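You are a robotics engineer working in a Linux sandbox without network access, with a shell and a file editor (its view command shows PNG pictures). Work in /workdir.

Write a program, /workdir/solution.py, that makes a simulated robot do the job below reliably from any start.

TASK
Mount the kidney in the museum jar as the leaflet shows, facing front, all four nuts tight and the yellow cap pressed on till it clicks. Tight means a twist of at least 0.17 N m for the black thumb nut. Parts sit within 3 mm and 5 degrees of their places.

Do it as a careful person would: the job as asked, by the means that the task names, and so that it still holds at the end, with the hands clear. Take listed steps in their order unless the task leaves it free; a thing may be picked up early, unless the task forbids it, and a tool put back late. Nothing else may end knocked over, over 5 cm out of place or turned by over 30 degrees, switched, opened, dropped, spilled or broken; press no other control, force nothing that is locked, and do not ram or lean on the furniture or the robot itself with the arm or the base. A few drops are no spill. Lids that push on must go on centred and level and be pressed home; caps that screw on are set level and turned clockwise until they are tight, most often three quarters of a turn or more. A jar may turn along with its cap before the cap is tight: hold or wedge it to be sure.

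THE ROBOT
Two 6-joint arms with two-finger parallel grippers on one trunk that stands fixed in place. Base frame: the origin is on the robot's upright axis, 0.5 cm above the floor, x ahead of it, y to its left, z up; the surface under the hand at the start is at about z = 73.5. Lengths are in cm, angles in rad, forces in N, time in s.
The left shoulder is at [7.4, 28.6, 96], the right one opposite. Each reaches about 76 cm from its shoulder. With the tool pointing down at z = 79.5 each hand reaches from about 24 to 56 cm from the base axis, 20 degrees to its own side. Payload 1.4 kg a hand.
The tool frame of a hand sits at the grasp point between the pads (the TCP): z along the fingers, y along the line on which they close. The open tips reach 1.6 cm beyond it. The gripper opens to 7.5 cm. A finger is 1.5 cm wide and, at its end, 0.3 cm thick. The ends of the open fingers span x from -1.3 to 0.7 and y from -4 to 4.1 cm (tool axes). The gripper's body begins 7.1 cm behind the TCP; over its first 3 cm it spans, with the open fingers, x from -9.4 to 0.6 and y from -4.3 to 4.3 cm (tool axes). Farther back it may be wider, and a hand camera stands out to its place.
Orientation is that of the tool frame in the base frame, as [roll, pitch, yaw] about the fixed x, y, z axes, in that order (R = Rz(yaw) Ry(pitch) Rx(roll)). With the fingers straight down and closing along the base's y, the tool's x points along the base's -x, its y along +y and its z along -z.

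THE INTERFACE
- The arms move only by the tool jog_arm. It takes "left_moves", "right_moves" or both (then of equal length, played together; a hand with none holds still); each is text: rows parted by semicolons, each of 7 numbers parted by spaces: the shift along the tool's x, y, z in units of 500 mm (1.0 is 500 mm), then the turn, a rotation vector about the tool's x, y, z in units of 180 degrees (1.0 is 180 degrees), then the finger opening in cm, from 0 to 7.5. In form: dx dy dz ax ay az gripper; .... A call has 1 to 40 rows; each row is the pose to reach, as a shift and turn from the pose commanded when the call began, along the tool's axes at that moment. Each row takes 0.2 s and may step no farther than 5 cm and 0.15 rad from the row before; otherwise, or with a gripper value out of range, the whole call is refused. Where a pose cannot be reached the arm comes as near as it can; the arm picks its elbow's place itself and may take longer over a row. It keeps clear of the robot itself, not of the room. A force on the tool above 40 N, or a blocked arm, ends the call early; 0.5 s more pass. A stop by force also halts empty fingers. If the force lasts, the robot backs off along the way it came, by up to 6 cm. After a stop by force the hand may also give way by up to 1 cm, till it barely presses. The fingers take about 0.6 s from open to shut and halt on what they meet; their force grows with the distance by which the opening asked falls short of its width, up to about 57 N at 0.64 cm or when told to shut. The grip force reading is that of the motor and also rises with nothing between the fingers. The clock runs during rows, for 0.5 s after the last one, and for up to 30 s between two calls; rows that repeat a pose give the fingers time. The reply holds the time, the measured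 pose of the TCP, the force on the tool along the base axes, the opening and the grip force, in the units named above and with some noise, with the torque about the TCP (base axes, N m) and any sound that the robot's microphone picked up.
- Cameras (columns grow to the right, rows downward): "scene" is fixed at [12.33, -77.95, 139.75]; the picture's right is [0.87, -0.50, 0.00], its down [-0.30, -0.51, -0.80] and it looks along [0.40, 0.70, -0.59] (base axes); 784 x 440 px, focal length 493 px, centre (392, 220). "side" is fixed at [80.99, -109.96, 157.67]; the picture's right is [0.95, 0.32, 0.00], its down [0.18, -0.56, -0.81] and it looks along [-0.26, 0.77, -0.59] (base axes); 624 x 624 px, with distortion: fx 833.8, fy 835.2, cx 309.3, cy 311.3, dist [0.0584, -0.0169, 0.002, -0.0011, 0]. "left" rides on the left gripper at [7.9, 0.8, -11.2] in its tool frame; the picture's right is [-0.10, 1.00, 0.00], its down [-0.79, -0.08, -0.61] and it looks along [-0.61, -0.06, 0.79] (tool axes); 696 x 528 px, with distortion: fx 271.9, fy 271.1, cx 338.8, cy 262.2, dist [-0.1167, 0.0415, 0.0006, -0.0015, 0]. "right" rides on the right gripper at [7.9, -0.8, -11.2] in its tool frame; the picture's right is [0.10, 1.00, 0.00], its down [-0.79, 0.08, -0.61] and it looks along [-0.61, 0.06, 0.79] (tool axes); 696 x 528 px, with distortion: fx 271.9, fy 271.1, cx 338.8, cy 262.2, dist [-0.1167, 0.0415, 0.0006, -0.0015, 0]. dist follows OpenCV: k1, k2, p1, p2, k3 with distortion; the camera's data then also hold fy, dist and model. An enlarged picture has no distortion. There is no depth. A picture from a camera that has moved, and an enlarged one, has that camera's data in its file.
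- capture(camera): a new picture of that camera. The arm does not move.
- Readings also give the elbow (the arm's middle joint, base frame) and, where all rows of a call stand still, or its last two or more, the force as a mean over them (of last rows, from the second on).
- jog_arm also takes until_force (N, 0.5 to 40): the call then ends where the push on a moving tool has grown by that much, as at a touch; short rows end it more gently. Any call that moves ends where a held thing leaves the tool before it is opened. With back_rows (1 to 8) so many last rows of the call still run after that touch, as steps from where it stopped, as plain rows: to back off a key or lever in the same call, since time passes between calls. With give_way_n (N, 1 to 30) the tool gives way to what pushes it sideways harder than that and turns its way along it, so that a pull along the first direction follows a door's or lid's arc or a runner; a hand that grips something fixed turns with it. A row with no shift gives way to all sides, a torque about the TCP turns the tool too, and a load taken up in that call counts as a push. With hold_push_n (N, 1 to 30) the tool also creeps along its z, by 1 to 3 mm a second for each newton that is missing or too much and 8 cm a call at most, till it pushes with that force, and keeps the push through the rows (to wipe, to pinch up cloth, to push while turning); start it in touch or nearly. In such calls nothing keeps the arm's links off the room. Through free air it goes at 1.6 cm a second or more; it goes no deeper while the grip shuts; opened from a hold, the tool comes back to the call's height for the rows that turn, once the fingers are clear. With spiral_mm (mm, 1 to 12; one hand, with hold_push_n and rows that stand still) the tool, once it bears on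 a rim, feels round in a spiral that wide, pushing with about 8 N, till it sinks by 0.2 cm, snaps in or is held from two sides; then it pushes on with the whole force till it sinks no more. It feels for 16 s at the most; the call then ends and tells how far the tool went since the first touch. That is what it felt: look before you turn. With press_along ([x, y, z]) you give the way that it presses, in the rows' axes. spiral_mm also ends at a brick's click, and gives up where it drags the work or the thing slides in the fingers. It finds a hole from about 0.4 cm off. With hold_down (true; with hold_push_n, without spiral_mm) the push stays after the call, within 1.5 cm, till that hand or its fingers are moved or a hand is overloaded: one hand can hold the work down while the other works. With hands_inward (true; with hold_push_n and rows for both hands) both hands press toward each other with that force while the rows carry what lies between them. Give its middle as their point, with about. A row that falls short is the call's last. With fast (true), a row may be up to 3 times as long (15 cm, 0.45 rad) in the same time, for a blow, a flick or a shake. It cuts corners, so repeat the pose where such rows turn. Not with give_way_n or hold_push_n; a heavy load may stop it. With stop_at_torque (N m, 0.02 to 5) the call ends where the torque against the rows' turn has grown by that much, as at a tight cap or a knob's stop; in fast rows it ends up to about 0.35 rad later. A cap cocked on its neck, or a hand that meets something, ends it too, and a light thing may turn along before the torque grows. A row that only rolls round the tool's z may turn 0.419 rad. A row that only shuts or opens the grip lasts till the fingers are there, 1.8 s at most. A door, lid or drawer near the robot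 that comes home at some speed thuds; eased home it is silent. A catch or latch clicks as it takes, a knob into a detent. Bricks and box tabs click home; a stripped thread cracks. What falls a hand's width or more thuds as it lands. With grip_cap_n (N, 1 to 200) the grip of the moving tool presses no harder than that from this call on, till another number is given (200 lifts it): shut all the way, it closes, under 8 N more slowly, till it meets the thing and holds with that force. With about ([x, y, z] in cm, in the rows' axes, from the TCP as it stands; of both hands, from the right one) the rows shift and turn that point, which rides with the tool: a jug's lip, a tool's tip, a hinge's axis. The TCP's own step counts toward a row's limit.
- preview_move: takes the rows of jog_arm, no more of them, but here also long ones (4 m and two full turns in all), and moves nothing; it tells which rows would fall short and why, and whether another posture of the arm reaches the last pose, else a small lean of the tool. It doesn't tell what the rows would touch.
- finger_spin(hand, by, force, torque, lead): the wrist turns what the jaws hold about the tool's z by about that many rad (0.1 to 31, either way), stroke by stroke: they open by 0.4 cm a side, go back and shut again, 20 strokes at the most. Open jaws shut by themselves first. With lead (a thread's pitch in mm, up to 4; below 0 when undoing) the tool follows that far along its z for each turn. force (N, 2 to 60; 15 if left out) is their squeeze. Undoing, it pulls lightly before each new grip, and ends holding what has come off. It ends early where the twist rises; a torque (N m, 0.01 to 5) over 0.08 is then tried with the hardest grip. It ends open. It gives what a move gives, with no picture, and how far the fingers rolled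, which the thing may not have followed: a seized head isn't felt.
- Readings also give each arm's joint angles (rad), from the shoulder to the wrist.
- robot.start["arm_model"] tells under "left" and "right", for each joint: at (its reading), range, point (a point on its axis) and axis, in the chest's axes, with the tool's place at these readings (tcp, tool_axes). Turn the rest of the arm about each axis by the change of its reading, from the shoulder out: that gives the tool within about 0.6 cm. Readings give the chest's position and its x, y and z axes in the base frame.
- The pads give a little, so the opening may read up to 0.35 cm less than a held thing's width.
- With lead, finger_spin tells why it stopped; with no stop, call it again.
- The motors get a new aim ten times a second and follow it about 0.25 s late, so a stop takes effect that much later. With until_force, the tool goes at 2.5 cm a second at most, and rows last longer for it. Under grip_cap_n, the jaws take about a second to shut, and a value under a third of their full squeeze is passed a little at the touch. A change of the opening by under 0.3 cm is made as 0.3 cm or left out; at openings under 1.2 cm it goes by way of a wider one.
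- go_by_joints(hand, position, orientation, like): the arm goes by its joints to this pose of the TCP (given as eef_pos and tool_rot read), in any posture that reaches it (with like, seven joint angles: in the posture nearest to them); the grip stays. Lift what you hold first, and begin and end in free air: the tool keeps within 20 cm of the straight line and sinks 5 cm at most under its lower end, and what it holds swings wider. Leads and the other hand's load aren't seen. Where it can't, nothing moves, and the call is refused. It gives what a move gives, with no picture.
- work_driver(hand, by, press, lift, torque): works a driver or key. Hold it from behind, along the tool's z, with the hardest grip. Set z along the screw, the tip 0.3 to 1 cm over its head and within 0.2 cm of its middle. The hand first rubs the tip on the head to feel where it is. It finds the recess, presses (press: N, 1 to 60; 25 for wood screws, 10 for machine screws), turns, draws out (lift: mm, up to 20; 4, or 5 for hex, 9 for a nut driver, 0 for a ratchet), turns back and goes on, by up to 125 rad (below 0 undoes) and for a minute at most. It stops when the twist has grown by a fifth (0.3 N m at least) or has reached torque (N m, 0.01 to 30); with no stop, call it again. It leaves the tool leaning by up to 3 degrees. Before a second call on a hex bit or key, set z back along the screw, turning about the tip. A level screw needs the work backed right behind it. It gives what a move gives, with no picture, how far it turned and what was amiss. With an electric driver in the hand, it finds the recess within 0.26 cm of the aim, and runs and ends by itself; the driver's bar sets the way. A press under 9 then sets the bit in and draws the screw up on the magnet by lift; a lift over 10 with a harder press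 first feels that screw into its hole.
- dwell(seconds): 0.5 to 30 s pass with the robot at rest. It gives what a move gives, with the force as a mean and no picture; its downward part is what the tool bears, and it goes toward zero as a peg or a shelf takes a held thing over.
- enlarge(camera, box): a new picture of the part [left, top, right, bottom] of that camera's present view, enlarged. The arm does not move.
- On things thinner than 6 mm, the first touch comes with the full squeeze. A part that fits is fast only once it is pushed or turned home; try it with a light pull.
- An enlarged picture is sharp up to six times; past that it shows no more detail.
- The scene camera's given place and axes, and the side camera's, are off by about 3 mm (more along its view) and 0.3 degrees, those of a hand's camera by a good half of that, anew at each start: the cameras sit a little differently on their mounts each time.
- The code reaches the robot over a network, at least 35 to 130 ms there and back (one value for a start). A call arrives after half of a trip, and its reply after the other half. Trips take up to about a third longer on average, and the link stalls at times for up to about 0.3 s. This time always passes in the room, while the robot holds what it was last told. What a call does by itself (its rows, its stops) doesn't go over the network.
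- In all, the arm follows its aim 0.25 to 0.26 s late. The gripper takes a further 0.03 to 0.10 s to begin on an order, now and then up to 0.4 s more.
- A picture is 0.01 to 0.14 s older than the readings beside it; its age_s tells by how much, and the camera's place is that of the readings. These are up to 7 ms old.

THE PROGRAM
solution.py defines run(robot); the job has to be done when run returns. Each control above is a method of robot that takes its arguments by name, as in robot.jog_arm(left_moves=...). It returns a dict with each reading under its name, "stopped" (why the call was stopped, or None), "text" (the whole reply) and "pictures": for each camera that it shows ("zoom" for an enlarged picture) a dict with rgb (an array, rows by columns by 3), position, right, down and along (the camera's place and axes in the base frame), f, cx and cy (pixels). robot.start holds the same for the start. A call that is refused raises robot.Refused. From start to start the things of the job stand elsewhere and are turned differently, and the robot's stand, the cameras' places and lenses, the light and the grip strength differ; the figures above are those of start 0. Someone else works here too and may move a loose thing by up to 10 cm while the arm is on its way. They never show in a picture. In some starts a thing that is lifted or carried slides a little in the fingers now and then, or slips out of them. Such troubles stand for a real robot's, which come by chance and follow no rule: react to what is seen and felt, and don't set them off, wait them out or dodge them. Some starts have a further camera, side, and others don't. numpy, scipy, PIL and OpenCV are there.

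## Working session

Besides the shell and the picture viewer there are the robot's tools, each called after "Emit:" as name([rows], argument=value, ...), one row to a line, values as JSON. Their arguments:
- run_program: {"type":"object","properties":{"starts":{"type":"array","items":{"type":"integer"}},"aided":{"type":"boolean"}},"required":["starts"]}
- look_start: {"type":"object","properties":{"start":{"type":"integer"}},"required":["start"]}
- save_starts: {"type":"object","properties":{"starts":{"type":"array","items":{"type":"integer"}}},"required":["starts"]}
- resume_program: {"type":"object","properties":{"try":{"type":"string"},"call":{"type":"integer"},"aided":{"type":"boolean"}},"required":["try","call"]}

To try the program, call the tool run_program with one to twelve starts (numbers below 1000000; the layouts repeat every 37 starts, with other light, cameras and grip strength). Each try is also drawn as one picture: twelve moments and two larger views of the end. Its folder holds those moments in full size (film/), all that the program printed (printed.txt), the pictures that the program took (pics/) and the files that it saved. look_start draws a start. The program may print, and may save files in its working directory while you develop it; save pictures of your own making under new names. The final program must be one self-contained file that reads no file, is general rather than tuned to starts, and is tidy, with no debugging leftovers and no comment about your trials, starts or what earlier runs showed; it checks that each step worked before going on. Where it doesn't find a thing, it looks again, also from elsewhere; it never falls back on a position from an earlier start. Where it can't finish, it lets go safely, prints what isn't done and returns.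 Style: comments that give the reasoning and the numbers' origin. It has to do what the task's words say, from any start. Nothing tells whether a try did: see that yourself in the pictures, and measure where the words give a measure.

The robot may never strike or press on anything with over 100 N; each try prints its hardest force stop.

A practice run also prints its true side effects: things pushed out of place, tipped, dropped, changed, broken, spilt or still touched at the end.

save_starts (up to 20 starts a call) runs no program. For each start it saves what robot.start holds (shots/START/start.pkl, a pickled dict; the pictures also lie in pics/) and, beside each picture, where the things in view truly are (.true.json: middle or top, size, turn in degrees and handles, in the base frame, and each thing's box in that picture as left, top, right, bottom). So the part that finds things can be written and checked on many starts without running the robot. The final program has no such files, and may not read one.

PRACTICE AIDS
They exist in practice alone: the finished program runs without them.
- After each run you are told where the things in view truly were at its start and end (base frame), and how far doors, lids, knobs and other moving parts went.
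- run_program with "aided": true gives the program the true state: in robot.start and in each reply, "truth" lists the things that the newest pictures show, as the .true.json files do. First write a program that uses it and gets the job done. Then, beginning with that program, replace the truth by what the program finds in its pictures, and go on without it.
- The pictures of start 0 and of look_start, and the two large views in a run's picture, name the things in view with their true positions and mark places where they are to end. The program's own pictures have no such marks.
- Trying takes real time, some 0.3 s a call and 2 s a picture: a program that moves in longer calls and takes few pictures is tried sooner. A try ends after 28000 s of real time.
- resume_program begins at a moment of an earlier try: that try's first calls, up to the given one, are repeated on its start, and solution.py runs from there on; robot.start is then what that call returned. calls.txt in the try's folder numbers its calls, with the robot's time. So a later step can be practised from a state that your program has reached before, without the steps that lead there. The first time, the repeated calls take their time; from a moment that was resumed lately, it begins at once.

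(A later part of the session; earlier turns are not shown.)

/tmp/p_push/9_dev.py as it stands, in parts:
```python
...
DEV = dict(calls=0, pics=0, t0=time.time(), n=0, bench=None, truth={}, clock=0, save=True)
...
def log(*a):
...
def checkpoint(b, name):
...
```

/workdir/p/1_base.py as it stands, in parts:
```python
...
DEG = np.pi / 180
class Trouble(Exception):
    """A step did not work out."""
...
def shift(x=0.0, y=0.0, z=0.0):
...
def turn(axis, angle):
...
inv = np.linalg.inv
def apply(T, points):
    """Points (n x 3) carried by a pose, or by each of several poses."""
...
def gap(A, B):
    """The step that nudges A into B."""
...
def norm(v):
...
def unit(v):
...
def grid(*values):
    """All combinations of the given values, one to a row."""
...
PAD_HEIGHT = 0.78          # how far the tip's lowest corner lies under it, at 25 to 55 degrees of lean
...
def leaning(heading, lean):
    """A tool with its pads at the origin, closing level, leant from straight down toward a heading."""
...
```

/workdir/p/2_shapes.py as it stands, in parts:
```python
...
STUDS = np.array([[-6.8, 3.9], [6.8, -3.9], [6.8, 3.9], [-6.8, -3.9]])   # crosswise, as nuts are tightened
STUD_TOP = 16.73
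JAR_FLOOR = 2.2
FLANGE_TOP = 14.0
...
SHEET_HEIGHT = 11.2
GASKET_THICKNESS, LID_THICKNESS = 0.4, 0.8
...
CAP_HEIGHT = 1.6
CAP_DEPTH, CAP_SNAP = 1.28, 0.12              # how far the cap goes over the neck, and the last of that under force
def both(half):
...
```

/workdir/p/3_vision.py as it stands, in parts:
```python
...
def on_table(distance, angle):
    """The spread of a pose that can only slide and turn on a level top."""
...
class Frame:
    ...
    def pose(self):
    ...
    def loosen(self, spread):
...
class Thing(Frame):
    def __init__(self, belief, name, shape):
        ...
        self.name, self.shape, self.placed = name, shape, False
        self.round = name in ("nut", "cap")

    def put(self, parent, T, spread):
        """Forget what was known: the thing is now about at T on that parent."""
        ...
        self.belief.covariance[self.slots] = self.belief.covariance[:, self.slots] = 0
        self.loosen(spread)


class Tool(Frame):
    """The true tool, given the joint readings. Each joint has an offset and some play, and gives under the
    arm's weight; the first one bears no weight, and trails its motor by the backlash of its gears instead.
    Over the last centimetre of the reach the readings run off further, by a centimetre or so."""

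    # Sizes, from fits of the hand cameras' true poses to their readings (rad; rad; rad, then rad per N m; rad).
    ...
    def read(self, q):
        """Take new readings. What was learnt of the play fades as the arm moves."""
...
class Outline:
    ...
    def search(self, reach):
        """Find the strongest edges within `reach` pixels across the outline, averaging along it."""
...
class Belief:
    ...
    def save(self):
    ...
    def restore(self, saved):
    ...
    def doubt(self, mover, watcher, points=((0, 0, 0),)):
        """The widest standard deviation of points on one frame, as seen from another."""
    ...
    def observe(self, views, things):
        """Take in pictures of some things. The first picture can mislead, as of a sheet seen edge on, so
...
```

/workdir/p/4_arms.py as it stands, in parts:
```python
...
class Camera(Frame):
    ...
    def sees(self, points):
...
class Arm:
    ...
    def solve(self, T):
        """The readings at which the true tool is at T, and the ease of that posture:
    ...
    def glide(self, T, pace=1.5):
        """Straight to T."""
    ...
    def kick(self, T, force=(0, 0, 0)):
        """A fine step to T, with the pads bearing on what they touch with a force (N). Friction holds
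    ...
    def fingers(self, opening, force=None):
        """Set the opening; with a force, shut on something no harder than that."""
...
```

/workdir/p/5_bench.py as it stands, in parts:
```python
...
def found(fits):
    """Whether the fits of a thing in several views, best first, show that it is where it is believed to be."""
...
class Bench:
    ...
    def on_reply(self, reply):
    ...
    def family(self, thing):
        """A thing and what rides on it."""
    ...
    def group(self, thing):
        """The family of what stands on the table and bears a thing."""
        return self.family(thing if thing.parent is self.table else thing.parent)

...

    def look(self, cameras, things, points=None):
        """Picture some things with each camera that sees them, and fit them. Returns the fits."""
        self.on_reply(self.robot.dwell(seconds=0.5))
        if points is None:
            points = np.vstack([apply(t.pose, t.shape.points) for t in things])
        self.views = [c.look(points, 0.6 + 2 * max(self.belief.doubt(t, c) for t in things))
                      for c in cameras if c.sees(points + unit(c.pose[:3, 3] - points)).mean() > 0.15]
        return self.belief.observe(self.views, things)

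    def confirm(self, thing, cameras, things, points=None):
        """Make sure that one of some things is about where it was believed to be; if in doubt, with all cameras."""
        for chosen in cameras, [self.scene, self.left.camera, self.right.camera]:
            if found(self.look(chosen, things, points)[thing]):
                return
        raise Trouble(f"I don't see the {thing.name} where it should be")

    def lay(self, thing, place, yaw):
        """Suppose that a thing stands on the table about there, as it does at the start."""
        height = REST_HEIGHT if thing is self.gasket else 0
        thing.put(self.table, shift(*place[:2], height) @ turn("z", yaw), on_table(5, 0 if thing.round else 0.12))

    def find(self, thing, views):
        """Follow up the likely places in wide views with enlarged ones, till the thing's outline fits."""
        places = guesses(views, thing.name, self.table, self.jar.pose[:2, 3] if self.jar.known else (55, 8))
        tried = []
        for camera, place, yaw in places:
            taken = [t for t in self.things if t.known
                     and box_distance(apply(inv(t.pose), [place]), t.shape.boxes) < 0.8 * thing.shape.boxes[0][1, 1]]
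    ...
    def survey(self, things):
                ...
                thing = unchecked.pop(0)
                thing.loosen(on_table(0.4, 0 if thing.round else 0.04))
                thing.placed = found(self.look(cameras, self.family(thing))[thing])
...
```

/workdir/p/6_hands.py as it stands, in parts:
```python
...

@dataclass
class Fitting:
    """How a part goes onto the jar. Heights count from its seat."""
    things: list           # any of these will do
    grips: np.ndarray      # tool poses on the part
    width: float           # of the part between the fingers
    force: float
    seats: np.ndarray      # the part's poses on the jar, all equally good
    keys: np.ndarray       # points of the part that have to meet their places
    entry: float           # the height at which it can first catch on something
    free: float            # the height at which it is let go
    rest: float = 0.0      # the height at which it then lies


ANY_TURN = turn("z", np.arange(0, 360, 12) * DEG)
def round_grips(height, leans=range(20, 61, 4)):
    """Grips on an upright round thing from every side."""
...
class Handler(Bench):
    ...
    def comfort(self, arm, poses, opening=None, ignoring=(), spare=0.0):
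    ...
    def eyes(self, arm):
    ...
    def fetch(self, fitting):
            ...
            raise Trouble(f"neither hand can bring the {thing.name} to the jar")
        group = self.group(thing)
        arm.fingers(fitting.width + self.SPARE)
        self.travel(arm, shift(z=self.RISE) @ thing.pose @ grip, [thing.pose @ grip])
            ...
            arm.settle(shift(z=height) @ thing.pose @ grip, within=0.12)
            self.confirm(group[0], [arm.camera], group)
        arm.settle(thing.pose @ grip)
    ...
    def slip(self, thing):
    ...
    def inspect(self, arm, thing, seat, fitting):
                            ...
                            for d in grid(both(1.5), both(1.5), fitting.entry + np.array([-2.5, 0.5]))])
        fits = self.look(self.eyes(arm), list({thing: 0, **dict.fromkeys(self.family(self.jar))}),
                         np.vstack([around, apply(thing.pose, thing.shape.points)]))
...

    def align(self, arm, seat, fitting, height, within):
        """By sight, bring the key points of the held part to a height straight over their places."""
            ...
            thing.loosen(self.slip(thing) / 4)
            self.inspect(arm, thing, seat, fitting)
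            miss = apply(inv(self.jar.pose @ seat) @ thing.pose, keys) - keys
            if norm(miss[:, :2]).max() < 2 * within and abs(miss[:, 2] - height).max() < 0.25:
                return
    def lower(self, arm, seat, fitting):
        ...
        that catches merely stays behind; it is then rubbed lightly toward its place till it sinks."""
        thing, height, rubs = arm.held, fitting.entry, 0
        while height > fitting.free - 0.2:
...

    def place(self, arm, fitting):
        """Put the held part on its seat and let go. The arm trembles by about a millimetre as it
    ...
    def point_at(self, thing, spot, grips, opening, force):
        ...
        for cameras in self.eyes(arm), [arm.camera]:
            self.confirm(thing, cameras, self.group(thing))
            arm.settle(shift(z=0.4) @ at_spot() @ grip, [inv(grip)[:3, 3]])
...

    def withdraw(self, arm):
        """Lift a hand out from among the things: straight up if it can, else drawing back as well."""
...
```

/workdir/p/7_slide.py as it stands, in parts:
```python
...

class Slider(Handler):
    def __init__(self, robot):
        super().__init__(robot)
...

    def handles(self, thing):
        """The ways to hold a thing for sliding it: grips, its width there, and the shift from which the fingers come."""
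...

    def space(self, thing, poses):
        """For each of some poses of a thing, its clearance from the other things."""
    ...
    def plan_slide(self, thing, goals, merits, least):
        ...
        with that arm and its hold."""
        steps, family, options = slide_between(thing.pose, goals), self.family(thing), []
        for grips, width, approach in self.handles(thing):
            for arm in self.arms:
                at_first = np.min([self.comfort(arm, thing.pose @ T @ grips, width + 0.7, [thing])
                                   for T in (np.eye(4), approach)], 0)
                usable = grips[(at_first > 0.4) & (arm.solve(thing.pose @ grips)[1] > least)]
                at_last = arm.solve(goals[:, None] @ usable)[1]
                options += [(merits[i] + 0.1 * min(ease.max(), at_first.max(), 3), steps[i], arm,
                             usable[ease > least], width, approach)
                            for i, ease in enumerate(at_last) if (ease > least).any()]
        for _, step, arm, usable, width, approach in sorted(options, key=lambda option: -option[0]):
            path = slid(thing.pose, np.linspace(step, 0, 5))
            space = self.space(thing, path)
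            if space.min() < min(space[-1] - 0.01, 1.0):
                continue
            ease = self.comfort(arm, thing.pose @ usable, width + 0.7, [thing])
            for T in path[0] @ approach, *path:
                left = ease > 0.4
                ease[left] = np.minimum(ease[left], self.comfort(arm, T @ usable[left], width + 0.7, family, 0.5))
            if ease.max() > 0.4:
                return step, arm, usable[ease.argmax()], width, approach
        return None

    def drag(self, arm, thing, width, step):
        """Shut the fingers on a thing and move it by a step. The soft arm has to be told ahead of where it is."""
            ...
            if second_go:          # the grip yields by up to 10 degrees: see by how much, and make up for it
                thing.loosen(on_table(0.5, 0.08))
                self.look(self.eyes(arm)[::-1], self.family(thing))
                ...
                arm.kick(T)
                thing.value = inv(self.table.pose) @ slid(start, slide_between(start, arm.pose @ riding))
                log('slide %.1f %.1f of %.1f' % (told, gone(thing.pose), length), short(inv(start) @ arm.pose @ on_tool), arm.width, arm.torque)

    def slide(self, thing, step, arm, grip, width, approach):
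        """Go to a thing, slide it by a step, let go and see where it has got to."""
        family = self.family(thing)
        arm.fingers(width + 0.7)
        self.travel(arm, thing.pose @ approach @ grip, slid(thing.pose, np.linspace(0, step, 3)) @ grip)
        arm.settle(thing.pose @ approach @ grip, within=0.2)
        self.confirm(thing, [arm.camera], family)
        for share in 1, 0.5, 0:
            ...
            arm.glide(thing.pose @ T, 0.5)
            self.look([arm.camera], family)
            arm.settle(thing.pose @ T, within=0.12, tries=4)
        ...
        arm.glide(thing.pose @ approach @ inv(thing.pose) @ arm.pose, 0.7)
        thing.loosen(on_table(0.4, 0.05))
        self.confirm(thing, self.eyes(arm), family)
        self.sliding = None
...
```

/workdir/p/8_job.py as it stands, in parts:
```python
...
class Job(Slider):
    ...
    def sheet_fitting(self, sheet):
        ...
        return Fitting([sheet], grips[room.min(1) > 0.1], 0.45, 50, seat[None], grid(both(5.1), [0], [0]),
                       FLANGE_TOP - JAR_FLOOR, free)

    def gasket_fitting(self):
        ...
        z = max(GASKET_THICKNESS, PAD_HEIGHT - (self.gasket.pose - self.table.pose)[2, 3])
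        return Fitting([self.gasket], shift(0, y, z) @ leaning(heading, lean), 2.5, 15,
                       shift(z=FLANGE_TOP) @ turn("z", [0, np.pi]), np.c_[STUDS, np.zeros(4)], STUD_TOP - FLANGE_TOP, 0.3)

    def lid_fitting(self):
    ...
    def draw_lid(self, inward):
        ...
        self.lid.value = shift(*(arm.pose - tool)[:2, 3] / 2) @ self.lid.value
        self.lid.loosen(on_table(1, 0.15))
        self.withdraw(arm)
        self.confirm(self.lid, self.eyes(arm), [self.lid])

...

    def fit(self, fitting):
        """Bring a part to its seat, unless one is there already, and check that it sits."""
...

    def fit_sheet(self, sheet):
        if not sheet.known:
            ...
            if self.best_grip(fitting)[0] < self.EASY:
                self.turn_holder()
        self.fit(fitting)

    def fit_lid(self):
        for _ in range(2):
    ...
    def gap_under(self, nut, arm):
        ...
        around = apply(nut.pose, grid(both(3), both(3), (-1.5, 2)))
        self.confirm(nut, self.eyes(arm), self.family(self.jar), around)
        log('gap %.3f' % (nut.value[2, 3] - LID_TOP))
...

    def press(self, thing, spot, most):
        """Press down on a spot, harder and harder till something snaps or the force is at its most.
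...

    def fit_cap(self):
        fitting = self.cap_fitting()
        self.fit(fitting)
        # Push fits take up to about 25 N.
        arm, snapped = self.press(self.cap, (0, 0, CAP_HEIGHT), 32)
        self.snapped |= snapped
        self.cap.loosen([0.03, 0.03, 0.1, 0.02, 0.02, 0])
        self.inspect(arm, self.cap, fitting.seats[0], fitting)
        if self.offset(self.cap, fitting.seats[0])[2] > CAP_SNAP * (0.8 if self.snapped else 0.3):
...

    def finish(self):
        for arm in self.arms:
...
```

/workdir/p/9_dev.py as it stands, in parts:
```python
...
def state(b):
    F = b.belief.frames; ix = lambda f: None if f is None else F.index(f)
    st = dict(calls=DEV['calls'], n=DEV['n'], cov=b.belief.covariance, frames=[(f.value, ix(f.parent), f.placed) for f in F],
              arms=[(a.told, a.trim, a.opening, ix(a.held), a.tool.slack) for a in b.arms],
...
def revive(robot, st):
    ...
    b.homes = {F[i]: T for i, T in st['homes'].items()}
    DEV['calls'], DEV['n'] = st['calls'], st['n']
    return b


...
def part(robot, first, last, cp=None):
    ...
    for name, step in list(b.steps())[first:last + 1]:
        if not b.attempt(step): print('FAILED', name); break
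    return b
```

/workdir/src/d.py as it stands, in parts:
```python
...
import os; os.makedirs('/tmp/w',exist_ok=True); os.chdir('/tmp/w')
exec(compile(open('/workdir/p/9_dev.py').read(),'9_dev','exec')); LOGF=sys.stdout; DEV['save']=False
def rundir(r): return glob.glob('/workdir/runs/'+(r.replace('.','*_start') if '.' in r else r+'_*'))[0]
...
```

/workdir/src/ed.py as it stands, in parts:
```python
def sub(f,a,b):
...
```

```bash
cd /workdir && grep -B22 -A12 TROUBLE runs/038_start0/log.txt | sed 's/  */ /g' | cut -c1-150
```

```text
[236 298s] o027 1.2s l:0.80/0.77/0.61 r:0.71/0.78/0.93 s:0.77/0.79/0.79 kidney (9.11 0.03 7.54 | 179.5 -71.9 -179.2) d0.04; jar (50.01 -6.70 -0.00 | 0
[236 298s] inspect [-0.05 -0.01 11.92 -0.05 0.11 0.02] doubt 0.014
[245 306s] lower 11.45 [-0.06 0.1 11.51 0.24 0.06 -0.02]
[246 307s] lower 11.10 [-0.06 0.12 11.36 0.31 0.04 -0.02]
[247 308s] rub [-0.09 -0.09 10.91 -0.26 0.12 0.38]
[248 309s] lower 10.75 [-0.03 0.06 10.86 0.23 0.11 0.03]
[249 310s] lower 10.40 [ 0.02 0.05 10.43 0.04 -0.04 0.08]
[250 311s] lower 9.20 [ 0.02 0. 9.11 -0.09 -0.05 -0.09]
[251 311s] lower 8.00 [ 0. -0.01 8.16 -0.15 -0.05 0.11]
[252 312s] lower 6.80 [ 0. 0.09 6.92 0.11 -0.07 0.09]
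[253 313s] lower 5.60 [-0. 0.1 5.74 0.06 -0.05 0.09]
[254 314s] lower 4.40 [-0.04 0.02 4.4 0.18 -0.06 0.05]
[255 315s] lower 3.20 [-0.05 0.07 3.2 0.16 0.02 -0.03]
[256 316s] lower 2.00 [-0.08 0.01 1.99 0.11 0.07 -0.07]
[257 316s] lower 1.80 [-0.08 0. 1.82 0.19 0.02 -0.08]
[263 329s] o028 9.0s l:0.61/0.75/0.65 r:0.73/0.80/0.72 s:0.54/0.85/0.84 kidney (0.07 0.33 2.19 | 0.3 -0.2 -0.3) d0.07; jar (50.01 -6.70 -0.00 | 0.0 -0
[263 329s] inspect [ 0.07 -0.02 -0.01 0.27 -0.19 -0.3 ] doubt 0.020
[263 329s] ===== STEP 4 putting the holder back clock 284.3
[263 329s] CHECKPOINT 04
[263 329s] plan holder -3.2653346700813093 -0.0 (array([ 0.97, 1.23, -48.98]), 'left', '(-5.00 -4.22 3.18 | 180.0 52.0 -90.0)')
[273 339s] o029 0.6s l:0.46 holder (68.71 9.23 0.07 | 0.0 -0.0 -68.4) d0.01
[277 344s] o030 2.8s s:-0.25 l:0.49 r:0.49 holder (68.61 9.23 0.07 | 0.0 -0.0 -68.4) d0.10
[277 344s] TROUBLE I don't see the holder where it should be
[285 352s] o031 0.5s l:0.96 r:0.98 s:0.98 gasket (43.17 20.92 1.40 | 0.0 0.0 -111.1) d0.02
[289 354s] o032 0.5s l:0.89 r:0.89 s:0.90 holder (68.32 9.24 0.07 | 0.0 -0.0 -68.2) d0.29
[293 361s] o033 4.7s l:0.78/0.75/0.39 r:0.73/0.74/0.71 s:0.77/0.84/0.49 jar (49.97 -6.83 0.00 | 0.0 0.0 -95.7) d0.13; blue p (-0.10 1.97 2.19 | -0.1 0
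[297 366s] o034 0.7s l:0.81 r:0.94 s:0.89 lid (54.70 -39.61 0.00 | 0.0 0.0 -102.8) d0.06
[300 367s] o035 0.1s l:0.97 s:0.98 cap (35.45 -38.76 -0.00 | 0.0 -0.0 180.0) d0.01
[304 370s] o036 0.4s l:0.86 r:0.81 s:0.95 nut (34.79 -21.62 0.00 | -0.0 0.0 -180.0) d0.01
[308 372s] o037 0.3s l:0.84 r:0.87 s:0.92 nut (44.27 -24.53 0.00 | -0.0 0.0 180.0) d0.01
[312 375s] o038 0.2s l:0.85 r:0.86 s:0.94 nut (39.05 -16.86 0.00 | -0.0 0.0 -180.0) d0.01
[316 377s] o039 0.2s l:0.84 r:0.89 s:0.91 nut (45.26 -19.09 0.00 | -0.0 0.0 -180.0) d0.01
[316 377s] plan holder -3.2749830778352185 -0.0 (array([ 1.34, 1.31, -49.13]), 'left', '(-5.00 -4.22 3.18 | 180.0 52.0 -90.0)')
[321 381s] o040 0.2s l:0.80 holder (68.34 9.17 0.07 | 0.0 -0.0 -68.2) d0.00
[324 383s] o041 0.2s l:0.81 holder (68.34 9.17 0.07 | 0.0 -0.0 -68.2) d0.00
```

```bash
cd /workdir && cat > /tmp/e.py <<'E'
exec(open('/workdir/src/ed.py').read())
between('7_slide.py','    def handles','    def space','''    def holds(self, thing):
        """The ways to hold a thing for sliding it."""
        if thing is self.jar:      # across the flange
            places = [(6.7, 0, 13.65, 0, 3.0, 0)]
        else:                      # across a front block; aslant, with the next block or without, the hand clears the kidney
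            places = [(5, -3.4, 2.6, 0, 2.76, 0), (5, -2.41, 2.6, 49, 4.2, 0), (5.16, -3.4, 2.6, 25, 3.25, 0.8)]
        for x, y, z, slant, width, drawback in places:
            for side in -1, 1:
                way = shift(side * x, y, z) @ turn("z", (90 + side * slant) * DEG)
                approach = shift(z=2) if thing is self.jar else way @ shift(-2, 0, 1.2) @ inv(way)
                yield Hold(way @ leaning(0, np.arange(22, 62, 3) * DEG), width, approach, drawback)

''')
sub('7_slide.py','''class Slider(Handler):
''','''@dataclass
class Hold:
    grips: np.ndarray      # tool poses on the thing, at several leans
    width: float           # of the thing between the fingers
    approach: np.ndarray   # the shift from which they come
    drawback: float        # what it costs in merit, being less firm than others


class Slider(Handler):
''')
between('7_slide.py','        steps, family, options =','    def drag','''        steps, family, options = slide_between(thing.pose, goals), self.family(thing), []
        for hold in self.holds(thing):
            for arm in self.arms:
                at_first = np.min([self.comfort(arm, thing.pose @ T @ hold.grips, hold.width + 0.7, [thing])
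                                   for T in (np.eye(4), hold.approach)], 0)
                usable = hold.grips[(at_first > 0.4) & (arm.solve(thing.pose @ hold.grips)[1] > least)]
                at_last = arm.solve(goals[:, None] @ usable)[1]
                options += [(merits[i] + 0.1 * min(ease.max(), at_first.max(), 3) - hold.drawback, steps[i], arm, hold,
                             usable[ease > least]) for i, ease in enumerate(at_last) if (ease > least).any()]
        for _, step, arm, hold, usable in sorted(options, key=lambda option: -option[0]):
            path, opening = slid(thing.pose, np.linspace(step, 0, 5)), hold.width + 0.7
            space = self.space(thing, path)
            if space.min() < min(space[-1] - 0.01, 1.0):
                continue
            ease = self.comfort(arm, thing.pose @ usable, opening, [thing])
            for T in path[0] @ hold.approach, *path:
                left = ease > 0.4
                ease[left] = np.minimum(ease[left], self.comfort(arm, T @ usable[left], opening, family, 0.5))
            if ease.max() > 0.4:
                return step, arm, usable[ease.argmax()], hold.width, hold.approach
        return None

''')
sub('7_slide.py','''                thing.value = inv(self.table.pose) @ slid(start, slide_between(start, arm.pose @ riding))
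''','''                thing.value = slid(thing.value, slide_between(thing.pose, arm.pose @ riding))
''')
between('6_hands.py','        thing, height, rubs = arm.held','    def place','''        thing, height = arm.held, fitting.entry
        while height > fitting.free - 0.2:
            height = max(height - (0.35 if height > fitting.entry - 1.3 else 1.2), fitting.free - 0.2)
            arm.kick(self.over(arm, seat, height))
            log('lower %.2f' % height, self.offset(thing, seat) * [1, 1, 1, 57, 57, 57])
            for rubs in range(6):
                x, y, z = self.offset(thing, seat)[:3]
                if z < max(height, fitting.free) + 0.3:
                    break
                if rubs == 5:
                    return False
                arm.kick(self.over(arm, seat @ shift(-0.6 * x, -0.6 * y), z), [0, 0, -0.7 - 0.15 * rubs])
                log('  rub', self.offset(thing, seat) * [1, 1, 1, 57, 57, 57])
        return True

''')
sub('3_vision.py','''        self.round = name in ("nut", "cap")
''','''        self.round = name in ("nut", "cap")
        self.tracked = True        # whether it is still looked for in pictures
''')
sub('3_vision.py','''        self.loosen(spread)


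class Tool''','''        self.loosen(spread)

    def may_slide(self, distance):
        """Allow for its having slid and turned by about so much on what it stands on."""
        self.loosen(on_table(distance, 0 if self.round else distance / 9))


class Tool''')
between('5_bench.py','    def look(self','    def lay','''    def look(self, cameras, things, points=None):
        """Picture some things with each camera that sees them, and fit them. Returns the fits."""
        self.on_reply(self.robot.dwell(seconds=0.5))
        things = [t for t in things if t.tracked]
        if points is None:
            points = np.vstack([apply(t.pose, t.shape.points) for t in things])
        views = [c.look(points, 0.6 + 2 * max(self.belief.doubt(t, c) for t in things))
                 for c in cameras if c.sees(points + unit(c.pose[:3, 3] - points)).mean() > 0.15]
        return self.belief.observe(views, things)

    def confirm(self, wanted, cameras, points=None):
        """Make sure that things are about where they were believed to be. What stands on the
        table may have been nudged: if in doubt, look again more widely and with all cameras."""
        things = list(dict.fromkeys(t for thing in wanted for t in self.group(thing)))
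        for chosen, nudged in (cameras, 0.04), ([self.left.camera, self.right.camera, self.scene], 0.5):
            saved = self.belief.save()
            for thing in things:
                if thing.parent is self.table:
                    thing.may_slide(nudged)
            fits = self.look(chosen, things, points)
            missing = [thing.name for thing in wanted if not found(fits[thing])]
            if not missing:
                return
            self.belief.restore(saved)
        raise Trouble(f"I don't see the {missing[0]} where it should be")

''')
sub('5_bench.py','''        """The family of what stands on the table and bears a thing."""
        return self.family(thing if thing.parent is self.table else thing.parent)''','''        """The family of the thing that bears this one, or else its own."""
        return self.family(thing.parent if thing.parent in self.things else thing)''')
sub('5_bench.py','thing.loosen(on_table(0.4, 0 if thing.round else 0.04))','thing.may_slide(0.4)')
sub('6_hands.py','''        group = self.group(thing)
''','')
sub('6_hands.py','self.confirm(group[0], [arm.camera], group)','self.confirm(self.group(thing)[:1], [arm.camera])')
between('6_hands.py','        fits = self.look(self.eyes(arm), list(','    def align','''        self.confirm([thing, self.jar], self.eyes(arm), np.vstack([around, apply(thing.pose, thing.shape.points)]))
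        log('inspect', self.offset(thing, seat) * [1, 1, 1, 57, 57, 57], 'doubt %.3f' % self.belief.doubt(thing, self.jar, fitting.keys))

''')
sub('6_hands.py','self.confirm(thing, cameras, self.group(thing))','self.confirm([thing], cameras)')
sub('7_slide.py','self.confirm(thing, [arm.camera], family)','self.confirm([thing], [arm.camera])')
sub('7_slide.py','''        thing.loosen(on_table(0.4, 0.05))
        self.confirm(thing, self.eyes(arm), family)''','''        thing.may_slide(0.5)
        self.confirm([thing], self.eyes(arm))''')
sub('7_slide.py','thing.loosen(on_table(0.5, 0.08))','thing.may_slide(0.7)')
sub('7_slide.py','''        family = self.family(thing)
        arm.fingers(width + 0.7)''','''        arm.fingers(width + 0.7)''')
sub('7_slide.py','self.look([arm.camera], family)','self.look([arm.camera], self.family(thing))')
sub('8_job.py','''        self.lid.loosen(on_table(1, 0.15))''','''        self.lid.may_slide(1.2)''')
sub('8_job.py','self.confirm(self.lid, self.eyes(arm), [self.lid])','self.confirm([self.lid], self.eyes(arm))')
sub('8_job.py','self.confirm(nut, self.eyes(arm), self.family(self.jar), around)','self.confirm([nut], self.eyes(arm), around)')
between('8_job.py','    def fit(self, fitting):','    def fit_sheet','''    def on_seat(self, fitting):
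        """The part that is on that seat or over it, if any."""
        name, place = (fitting.things + self.nuts)[0].name, fitting.seats[0][:2, 3]
        return next((t for t in self.family(self.jar) if t.name == name and norm(t.value[:2, 3] - place) < 1.5), None)

    def sits(self, thing, fitting):
        """Parts have to be within 3 mm and 5 degrees of their places. A round one that is cocked stands high."""
        step = min((gap(seat, thing.value) for seat in fitting.seats), key=lambda step: abs(step[5]))
        return norm(step[:2]) < 0.25 and step[2] < fitting.rest + 0.15 and (thing.round or norm(step[3:]) < 4 * DEG)

    def fit(self, fitting):
        """Bring a part to its seat, unless one is there already, and check that it sits. One that
        doesn't is pushed down lightly, or taken and put on anew where it has no spot for that."""
        thing = self.on_seat(fitting)
        if not thing or not (self.sits(thing, fitting) or fitting.spots):
            arm = next((arm for arm in self.arms if arm.held), None)
            arm = arm or self.fetch(replace(fitting, things=[thing]) if thing else fitting)
            thing = arm.held
            self.place(arm, fitting)
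        elif not self.sits(thing, fitting):
            self.press(thing, fitting, max(fitting.spots, key=lambda spot: apply(thing.pose, [spot])[0, 2]), 4)
        if not self.sits(thing, fitting):
            raise Trouble(f"the {thing.name} doesn't sit right")
        return thing

''')
sub('8_job.py','''                self.turn_holder()
        self.fit(fitting)
''','''                self.turn_holder()
        self.fit(fitting)
        sheet.tracked = False      # in its groove it can't move, and it shows badly through the glass
''')
sub('6_hands.py','''    rest: float = 0.0      # the height at which it then lies
''','''    rest: float = 0.0      # the height at which it then lies
    spots: tuple = ()      # where it can be pushed down if it sticks
''')
sub('8_job.py','''                       FLANGE_TOP - JAR_FLOOR, free)''','''                       FLANGE_TOP - JAR_FLOOR, free, spots=((-2, 0, SHEET_HEIGHT), (2, 0, SHEET_HEIGHT)))''')
sub('8_job.py','''        return Fitting([self.gasket], shift(0, y, z) @ leaning(heading, lean), 2.5, 15,
                       shift(z=FLANGE_TOP) @ turn("z", [0, np.pi]), np.c_[STUDS, np.zeros(4)], STUD_TOP - FLANGE_TOP, 0.3)''',
'''        return Fitting([self.gasket], shift(0, y, z) @ leaning(heading, lean), 2.5, 15,
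                       shift(z=FLANGE_TOP) @ turn("z", [0, np.pi]), np.c_[STUDS, np.zeros(4)], STUD_TOP - FLANGE_TOP, 0.3,
                       spots=tuple(grid(both(4.3), both(4.05), [GASKET_THICKNESS])))''')
between('8_job.py','    def press(self','    def finish','''    def fit_cap(self):
        fitting = self.cap_fitting()
        self.fit(fitting)
        self.snapped |= self.press(self.cap, fitting, (0, 0, CAP_HEIGHT), 32)      # push fits take up to about 25 N
        if self.offset(self.cap, fitting.seats[0])[2] > CAP_SNAP * (0.8 if self.snapped else 0.3):
            raise Trouble("the cap hasn't clicked home")

''')
sub('6_hands.py','''    def withdraw(self''','''    def press(self, thing, fitting, spot, most):
        """Press down on a spot of a part, harder and harder till it snaps home or the force is at
        its most, then see where it sits. Tells whether it snapped."""
        arm, tool = self.point_at(thing, spot, round_grips(PAD_HEIGHT - 0.15), 0, most)
        self.heard, force, snapped = "", 0, False
        while force < most and not snapped and norm((tool - arm.pose)[:2, 3]) < 0.8:
            force += 2
            arm.kick(tool, [0, 0, -force])
            snapped = bool(re.search("snap|click", self.heard))
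            log('press', force, (arm.pose - tool)[:3, 3], arm.force)
        arm.glide(shift(z=0.3) @ tool)
        self.withdraw(arm)
        thing.loosen(self.slip(thing))
        self.inspect(arm, thing, fitting.seats[0], fitting)
        return snapped

    def withdraw(self''')
sub('6_hands.py','''        self.inspect(arm, thing, seat, fitting)
        return seat
''','''        self.inspect(arm, thing, seat, fitting)
''')
sub('9_dev.py','''    DEV['calls'], DEV['n'] = st['calls'], st['n']
''','''    DEV['calls'], DEV['n'] = st['calls'], st['n']
    for t, k in zip(b.things, st.get('tracked', [])): t.tracked = k
''')
sub('9_dev.py',"st = dict(calls=DEV['calls'],","st = dict(tracked=[t.tracked for t in b.things], calls=DEV['calls'],")
sub('9_dev.py',"""print('FAILED', name); break
""","""print('FAILED', name); break
    else: checkpoint(b, '%02d' % (last + 1))
""")
E
python3 /tmp/e.py; grep -n "confirm(" p/*.py | cut -c1-140;  Q=1 python3 src/plan.py 0 19 28 34 36 8 24; ./mk
```

```text
p/5_bench.py:190:    def confirm(self, wanted, cameras, points=None):
p/6_hands.py:99:            self.confirm(self.group(thing)[:1], [arm.camera])
p/6_hands.py:128:        self.confirm([thing, self.jar], self.eyes(arm), np.vstack([around, apply(thing.pose, thing.shape.points)]))
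p/6_hands.py:209:            self.confirm([thing], cameras)
p/7_slide.py:107:        self.confirm([thing], [arm.camera])
p/7_slide.py:119:        self.confirm([thing], self.eyes(arm))
p/8_job.py:107:        self.confirm([self.lid], self.eyes(arm))
p/8_job.py:190:        self.confirm([nut], self.eyes(arm), around)
 0 H hl-3.2:52 l81:3.4/2.3 l69:3.6/2.9 (0.0  57) hl-2.8:52 (0.1   0) J(0.0  -0) (0.0  -0) r38:1.7/6.8 r24:9.3/3.1 | 9s
19 H hl-3.2:49 l75:2.2/2.8 l66:4.1/3.4 (0.4  47) hl-2.8:40 (0.4   0) J(0.0  -0) (0.0  -0) l18:1.8/2.0 r36:10.0/3.2 | 8s
28 H hl-3.2:49 l84:1.6/0.8 l75:3.5/2.2 (2.1  43) hl-2.8:46 (0.2  -0) J(0.0   0) (0.0   0) l43:1.7/2.1 r32:11.5/3.0 | 8s
34 H hl+4.2:43 l75:2.8/2.8 l69:3.6/2.8 (6.5  64) hl-2.8:40 (0.4   0) J(0.0  -0) (0.0  -0) l20:1.8/2.1 r40:11.3/3.2 | 9s
36 H hl-3.2:49 l75:1.2/1.2 l75:4.5/2.7 (1.8  47) hl-2.8:43 (0.3   0) J(0.0   0) (0.0   0) l35:1.7/1.9 r40:11.6/3.1 | 9s
 8 H hl+4.2:52 hl-3.2:49 l84:2.9/2.5 l81:4.9/3.0 (3.9  64) hl-2.8:49 hl+2.8:46 (0.5   2) J(0.0  -0) (0.0  -0) l55:1.3/1.9 r48:4.9/3.5 | 12s
24 H jl-3.0:61 hl-4.2:52 l81:2.1/4.2 l72:3.8/3.2 (6.7  38) hl-2.8:43 (0.6   0) J(0.4  12) (0.4  12) l50:1.2/1.1 r40:3.1/4.3 | 12s
```

Emit:
run_program(starts=[34,15])

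```text
start 34: the program ran to its end; ended at 1664 s after 1137 calls; force stops 0; side effects: none; picture: runs/039_start34/film.png
truly, at the start (base frame, cm): blue backing plate middle [63.0, 29.6, 79.5], turned -122.0 degrees; kidney mount middle [57.0, 33.3, 79.5], turned -122.0 degrees; red fibre gasket middle [40.7, 30.8, 74.7], turned -109.0 degrees; clear jar lid middle [59.4, -26.8, 74.5], turned 88.0 degrees; black thumb nut middle [35.1, -2.8, 73.8], turned -8.0 degrees; black thumb nut middle [48.6, -16.4, 73.8], turned -4.0 degrees; black thumb nut middle [49.1, -9.8, 73.8], turned 5.0 degrees; black thumb nut middle [40.8, -10.7, 73.8], turned -33.0 degrees; yellow filler cap middle [30.1, -28.9, 73.9], turned 42.0 degrees; gasket rest middle [40.7, 30.8, 73.8], turned -109.0 degrees; museum jar middle [52.4, 6.2, 81.5], turned -94.0 degrees; molar tooth middle [54.1, -53.3, 76.4], turned -94.0 degrees; incisor tooth middle [53.7, -59.1, 76.7], turned -94.0 degrees; plate holder middle [59.9, 31.5, 74.8], turned -122.0 degrees; premolar tooth middle [53.3, -64.9, 76.6], turned -94.0 degrees; canine tooth middle [60.7, -53.8, 77.0], turned -94.0 degrees
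truly, at the end (base frame, cm): blue backing plate middle [54.3, 6.1, 80.9], turned -94.0 degrees; kidney mount middle [51.8, 6.3, 80.9], turned -94.0 degrees; red fibre gasket middle [52.4, 6.2, 87.3], turned -94.0 degrees; clear jar lid middle [52.4, 6.1, 88.9], turned 86.0 degrees; black thumb nut middle [55.7, -0.9, 89.0], turned -41.0 degrees; black thumb nut middle [47.9, -0.3, 89.0], turned -15.0 degrees; black thumb nut middle [49.1, -9.8, 73.8], turned 5.0 degrees; black thumb nut middle [56.8, 12.7, 89.0], turned 27.0 degrees; yellow filler cap middle [30.1, -28.9, 73.9], turned 42.0 degrees; gasket rest middle [40.7, 30.8, 73.8], turned -109.0 degrees; molar tooth middle [54.1, -53.3, 76.4], turned -94.0 degrees; incisor tooth middle [53.7, -59.1, 76.7], turned -94.0 degrees; canine tooth middle [60.7, -53.8, 77.0], turned -94.0 degrees; premolar tooth middle [53.3, -64.9, 76.6], turned -94.0 degrees; plate holder middle [60.4, 31.8, 74.8], turned -123.0 degrees; molar tooth middle [60.3, -59.6, 76.4], turned -94.0 degrees
Mishap: the left arm can't reach there
Mishap: there is no clear way for the left arm
Mishap: there is no clear way for the left arm
Mishap: I don't see the nut where it should be
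Mishap: the left arm was stopped: stopped in row 11 (left hand): the held thing left the tool; the commanded pose is now the measured one
Mishap: there is no clear way for the left arm
Mishap: there is no clear way for the left arm
Mishap: there is no clear way for the left arm
Mishap: there is no clear way for the left arm
Mishap: there is no clear way for the left arm
Not done: nut 4 on and tight; the cap pressed on; clearing the hands

start 15: the program ran to its end; ended at 1872 s after 1214 calls; force stops 0; side effects: none; picture: runs/039_start15/film.png
truly, at the start (base frame, cm): blue backing plate middle [75.7, 19.1, 81.1], turned -74.0 degrees; kidney mount middle [68.9, 17.2, 81.0], turned -74.0 degrees; red fibre gasket middle [51.7, 24.3, 76.3], turned -101.0 degrees; clear jar lid middle [58.5, -29.7, 76.1], turned 81.0 degrees; black thumb nut middle [50.5, -20.9, 75.4], turned -17.0 degrees; black thumb nut middle [40.0, -9.7, 75.4], turned -46.0 degrees; black thumb nut middle [44.2, -15.4, 75.4], turned -179.0 degrees; black thumb nut middle [42.1, -28.1, 75.4], turned 104.0 degrees; yellow filler cap middle [47.7, -28.9, 75.5], turned 136.0 degrees; molar tooth middle [50.6, -62.7, 78.0], turned -103.0 degrees; incisor tooth middle [49.3, -68.4, 78.3], turned -103.0 degrees; premolar tooth middle [48.0, -74.0, 78.1], turned -103.0 degrees; gasket rest middle [51.7, 24.3, 75.4], turned -101.0 degrees; canine tooth middle [57.1, -64.2, 78.5], turned -103.0 degrees; tooth holder middle [51.9, -71.9, 76.5], turned -103.0 degrees; molar tooth middle [55.8, -69.8, 78.0], turned -103.0 degrees
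truly, at the end (base frame, cm): blue backing plate middle [59.0, -3.7, 82.5], turned -85.0 degrees; kidney mount middle [56.5, -3.8, 82.5], turned -85.0 degrees; red fibre gasket middle [57.1, -3.7, 88.9], turned -85.0 degrees; clear jar lid middle [57.2, -3.9, 90.5], turned 95.0 degrees; black thumb nut middle [53.7, -10.9, 90.6], turned -59.0 degrees; black thumb nut middle [52.6, 2.7, 90.6], turned -141.0 degrees; black thumb nut middle [60.4, 3.3, 90.6], turned -157.0 degrees; black thumb nut middle [61.5, -10.3, 90.6], turned 67.0 degrees; yellow filler cap middle [57.2, -3.9, 91.4], turned 146.0 degrees; molar tooth middle [50.6, -62.7, 78.0], turned -103.0 degrees; gasket rest middle [51.7, 24.3, 75.4], turned -101.0 degrees; incisor tooth middle [49.3, -68.4, 78.3], turned -103.0 degrees; canine tooth middle [57.1, -64.2, 78.5], turned -103.0 degrees
The kidney is mounted and the jar is closed.
```

```bash
cd /workdir && ./L 039.34 'STEP 8' 'guess|lower|rub|twist|inspect| o[0-9]{3} ' 170 | head -120; grep -n TROUBLE runs/039_start34/log.txt | head -3
```

```text
[422 479s] ===== STEP 8 nut 1 on and tight clock 476.3
[422 480s] grip left 3.1051486893407727 (0.51 0.00 1.86 | 180.0 28.0 0.0)
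[432 493s] TROUBLE I don't see the nut where it should be
[470 528s] grip left 3.101068453525137 (-0.34 -0.38 1.86 | 180.0 28.0 -132.0)
[485 539s] shut 2.41
[514 592s] stroke left 44.0 [ 48. -88.]
[521 598s] gap 0.488
[527 604s] gap 0.486
[559 685s] gap 0.303
[589 771s] gap 0.122
[611 854s] gap 0.016
[613 864s] < jog_arm stopped in row 11 (left hand): the held thing left the tool; the commanded pose is now the measured one ['stopped in row 11 (left hand): the held thi
[613 864s] TROUBLE the left arm was stopped: stopped in row 11 (left hand): the held thing left the tool; the commanded pose is now the measured one
[640 892s] stroke left 44.0 [ 48. -88.]
[646 902s] gap 0.007
[658 918s] gap 0.009
[672 959s] gap 0.011
[673 962s] ===== STEP 9 nut 2 on and tight clock 874.4
[673 963s] grip right 4.31349380391363 (0.45 0.00 1.89 | 180.0 24.0 0.0)
[688 973s] shut 2.38
[724 1044s] stroke right 36.0 [112. -40.]
[731 1055s] gap 0.482
[738 1064s] gap 0.486
[773 1152s] gap 0.312
[808 1253s] gap 0.100
[821 1299s] gap 0.028
[828 1326s] gap 0.017
[843 1381s] gap 0.012
[844 1383s] ===== STEP 10 nut 3 on and tight clock 1190.8
[844 1384s] grip right 3.863813619435575 (0.63 0.00 1.78 | 180.0 36.0 0.0)
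[862 1396s] shut 2.38
[897 1469s] stroke right 56.0 [ 96. -32.]
[904 1481s] gap 0.479
[911 1490s] gap 0.477
[952 1585s] gap 0.308
[989 1693s] gap 0.139
[1015 1792s] gap 0.031
[1024 1817s] gap 0.002
[1041 1872s] gap 0.003
[1042 1874s] ===== STEP 11 nut 4 on and tight clock 1543.1
[1042 1875s] grip left 3.8895647558084434 (0.38 -0.43 1.82 | 180.0 32.0 -48.0)
[1045 1878s] TROUBLE there is no clear way for the left arm
[1063 1905s] grip left 3.902678905466324 (0.38 -0.43 1.82 | 180.0 32.0 -48.0)
[1066 1908s] TROUBLE there is no clear way for the left arm
[1084 1931s] grip left 3.897305481832845 (0.38 -0.43 1.82 | 180.0 32.0 -48.0)
[1087 1934s] TROUBLE there is no clear way for the left arm
[1105 1959s] grip left 3.8944698318500173 (0.38 -0.43 1.82 | 180.0 32.0 -48.0)
[1108 1962s] TROUBLE there is no clear way for the left arm
[1126 1988s] grip left 3.8962710685843476 (0.38 -0.43 1.82 | 180.0 32.0 -48.0)
[1129 1991s] TROUBLE there is no clear way for the left arm
50:[85 109s] TROUBLE the left arm can't reach there
51:[89 113s] TROUBLE there is no clear way for the left arm
52:[91 115s] TROUBLE there is no clear way for the left arm
```

```bash
cd /workdir && ./L 039.15 'STEP 11' 'guess|lower|rub| o[0-9]{3} ' 130; grep STEP runs/039_start15/log.txt | cut -c1-80
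```

```text
[972 1797s] ===== STEP 11 nut 4 on and tight clock 1433.0
[972 1798s] grip left 4.581892022417101 (0.63 0.00 1.78 | 180.0 36.0 0.0)
[989 1809s] shut 2.39
[997 1827s] inspect [ 0.01 -0.04 2.74 -0.04 0.53 0.32] doubt 0.013
[1002 1841s] inspect [ 0.04 -0.02 1.91 -0.06 0.13 0.13] doubt 0.012
[1012 1865s] inspect [-0. -0.01 0.49 -0.06 0.18 -0. ] doubt 0.008
[1012 1865s] stroke left 52.0 [ 32. -96.]
[1019 1877s] gap 0.487
[1025 1883s] gap 0.486
[1054 2001s] gap 0.314
[1083 2136s] gap 0.140
[1105 2236s] gap 0.026
[1113 2264s] gap 0.003
[1116 2271s] twist 0.12 0.12 2.3
[1117 2275s] twist 0.17 0.17 2.3
[1118 2278s] twist 0.19 0.19 2.3
[1119 2282s] twist 0.22 0.22 2.3
[1120 2286s] twist 0.26 0.26 2.3
[1121 2289s] twist 0.28 0.28 2.3
[1122 2293s] twist 0.36 0.36 2.32
[1123 2296s] twist 0.27 0.27 2.37
[1124 2300s] twist 0.18 0.18 2.37
[1125 2304s] twist -0.06 -0.06 2.28
[1126 2308s] twist 0.23 0.23 2.21
[1127 2312s] twist 0.34 0.34 2.23
[1128 2316s] twist 0.33 0.33 2.23
[1129 2320s] twist 0.47 0.47 2.28
[1130 2323s] twist 0.27 0.27 2.35
[1131 2327s] twist 0.17 0.17 2.37
[1136 2347s] gap 0.001
[1139 2354s] twist 0.00 0.0 2.25
[1140 2358s] twist 0.26 0.26 2.23
[1141 2362s] twist 0.44 0.52 2.3
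[1142 2365s] twist 0.32 0.32 2.37
[1143 2369s] twist 0.25 0.25 2.37
[1144 2372s] twist 0.15 0.15 2.35
[1145 2376s] twist -0.04 -0.04 2.23
[1146 2380s] twist 0.44 0.44 2.23
[1147 2384s] twist 0.49 0.49 2.3
[1151 2391s] gap 0.003
[1152 2393s] ===== STEP 12 the cap pressed on clock 1761.0
[1152 2393s] grip right 4.081045188469908 (0.68 0.00 1.73 | 180.0 40.0 0.0)
[1163 2402s] shut 2.62
[1173 2427s] inspect [ 0.01 -0.27 2.49 -0.23 -0.04 0.27] doubt 0.009
[1178 2443s] inspect [-0.01 0.01 1.55 0.24 0.2 -0.17] doubt 0.008
[1188 2465s] inspect [-0.02 0.03 0.13 0.41 0.02 -0. ] doubt 0.006
[1199 2486s] press 2 [-0.13 -0.09 0.1 ] [ 1.3 -0.2 3.8]
[1200 2488s] press 4 [-0.12 -0.11 -0.03] [-5.4 -3.2 2.2]
[1201 2491s] press 6 [-0.18 -0.17 -0.07] [ 0.2 -0.3 5.5]
[1202 2493s] press 8 [-0.17 -0.17 -0.16] [-2.1 -0.3 7.9]
[1203 2495s] press 10 [-0.19 -0.15 -0.23] [-3.3 -1.5 9.1]
[1204 2497s] < jog_arm None ['heard: snap']
[1204 2497s] press 12 [-0.32 -0.23 -0.42] [-4.6 -1.9 10.1]
[1210 2512s] inspect [ 0.06 0.01 0. 0.28 0.03 -83.56] doubt 0.006
[1210 2512s] ===== STEP 13 clearing the hands clock 1854.5
[0 0s] ===== STEP 0 finding the fingertips clock 0
[2 2s] ===== STEP 1 finding the parts clock 0
[44 51s] ===== STEP 2 the blue plate in the rear groove clock 36.9
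[167 186s] ===== STEP 3 the kidney mount in the front groove clock 182.4
[241 262s] ===== STEP 4 putting the holder back clock 268.3
[282 301s] ===== STEP 5 turning the jar for its lid clock 311.9
[282 301s] ===== STEP 6 the gasket on the jar clock 311.9
[338 367s] ===== STEP 7 the lid on the gasket clock 378.3
[393 431s] ===== STEP 8 nut 1 on and tight clock 446.2
[616 848s] ===== STEP 9 nut 2 on and tight clock 795.8
[776 1283s] ===== STEP 10 nut 3 on and tight clock 1095.1
[972 1797s] ===== STEP 11 nut 4 on and tight clock 1433.0
[1152 2393s] ===== STEP 12 the cap pressed on clock 1761.0
[1210 2512s] ===== STEP 13 clearing the hands clock 1854.5
```

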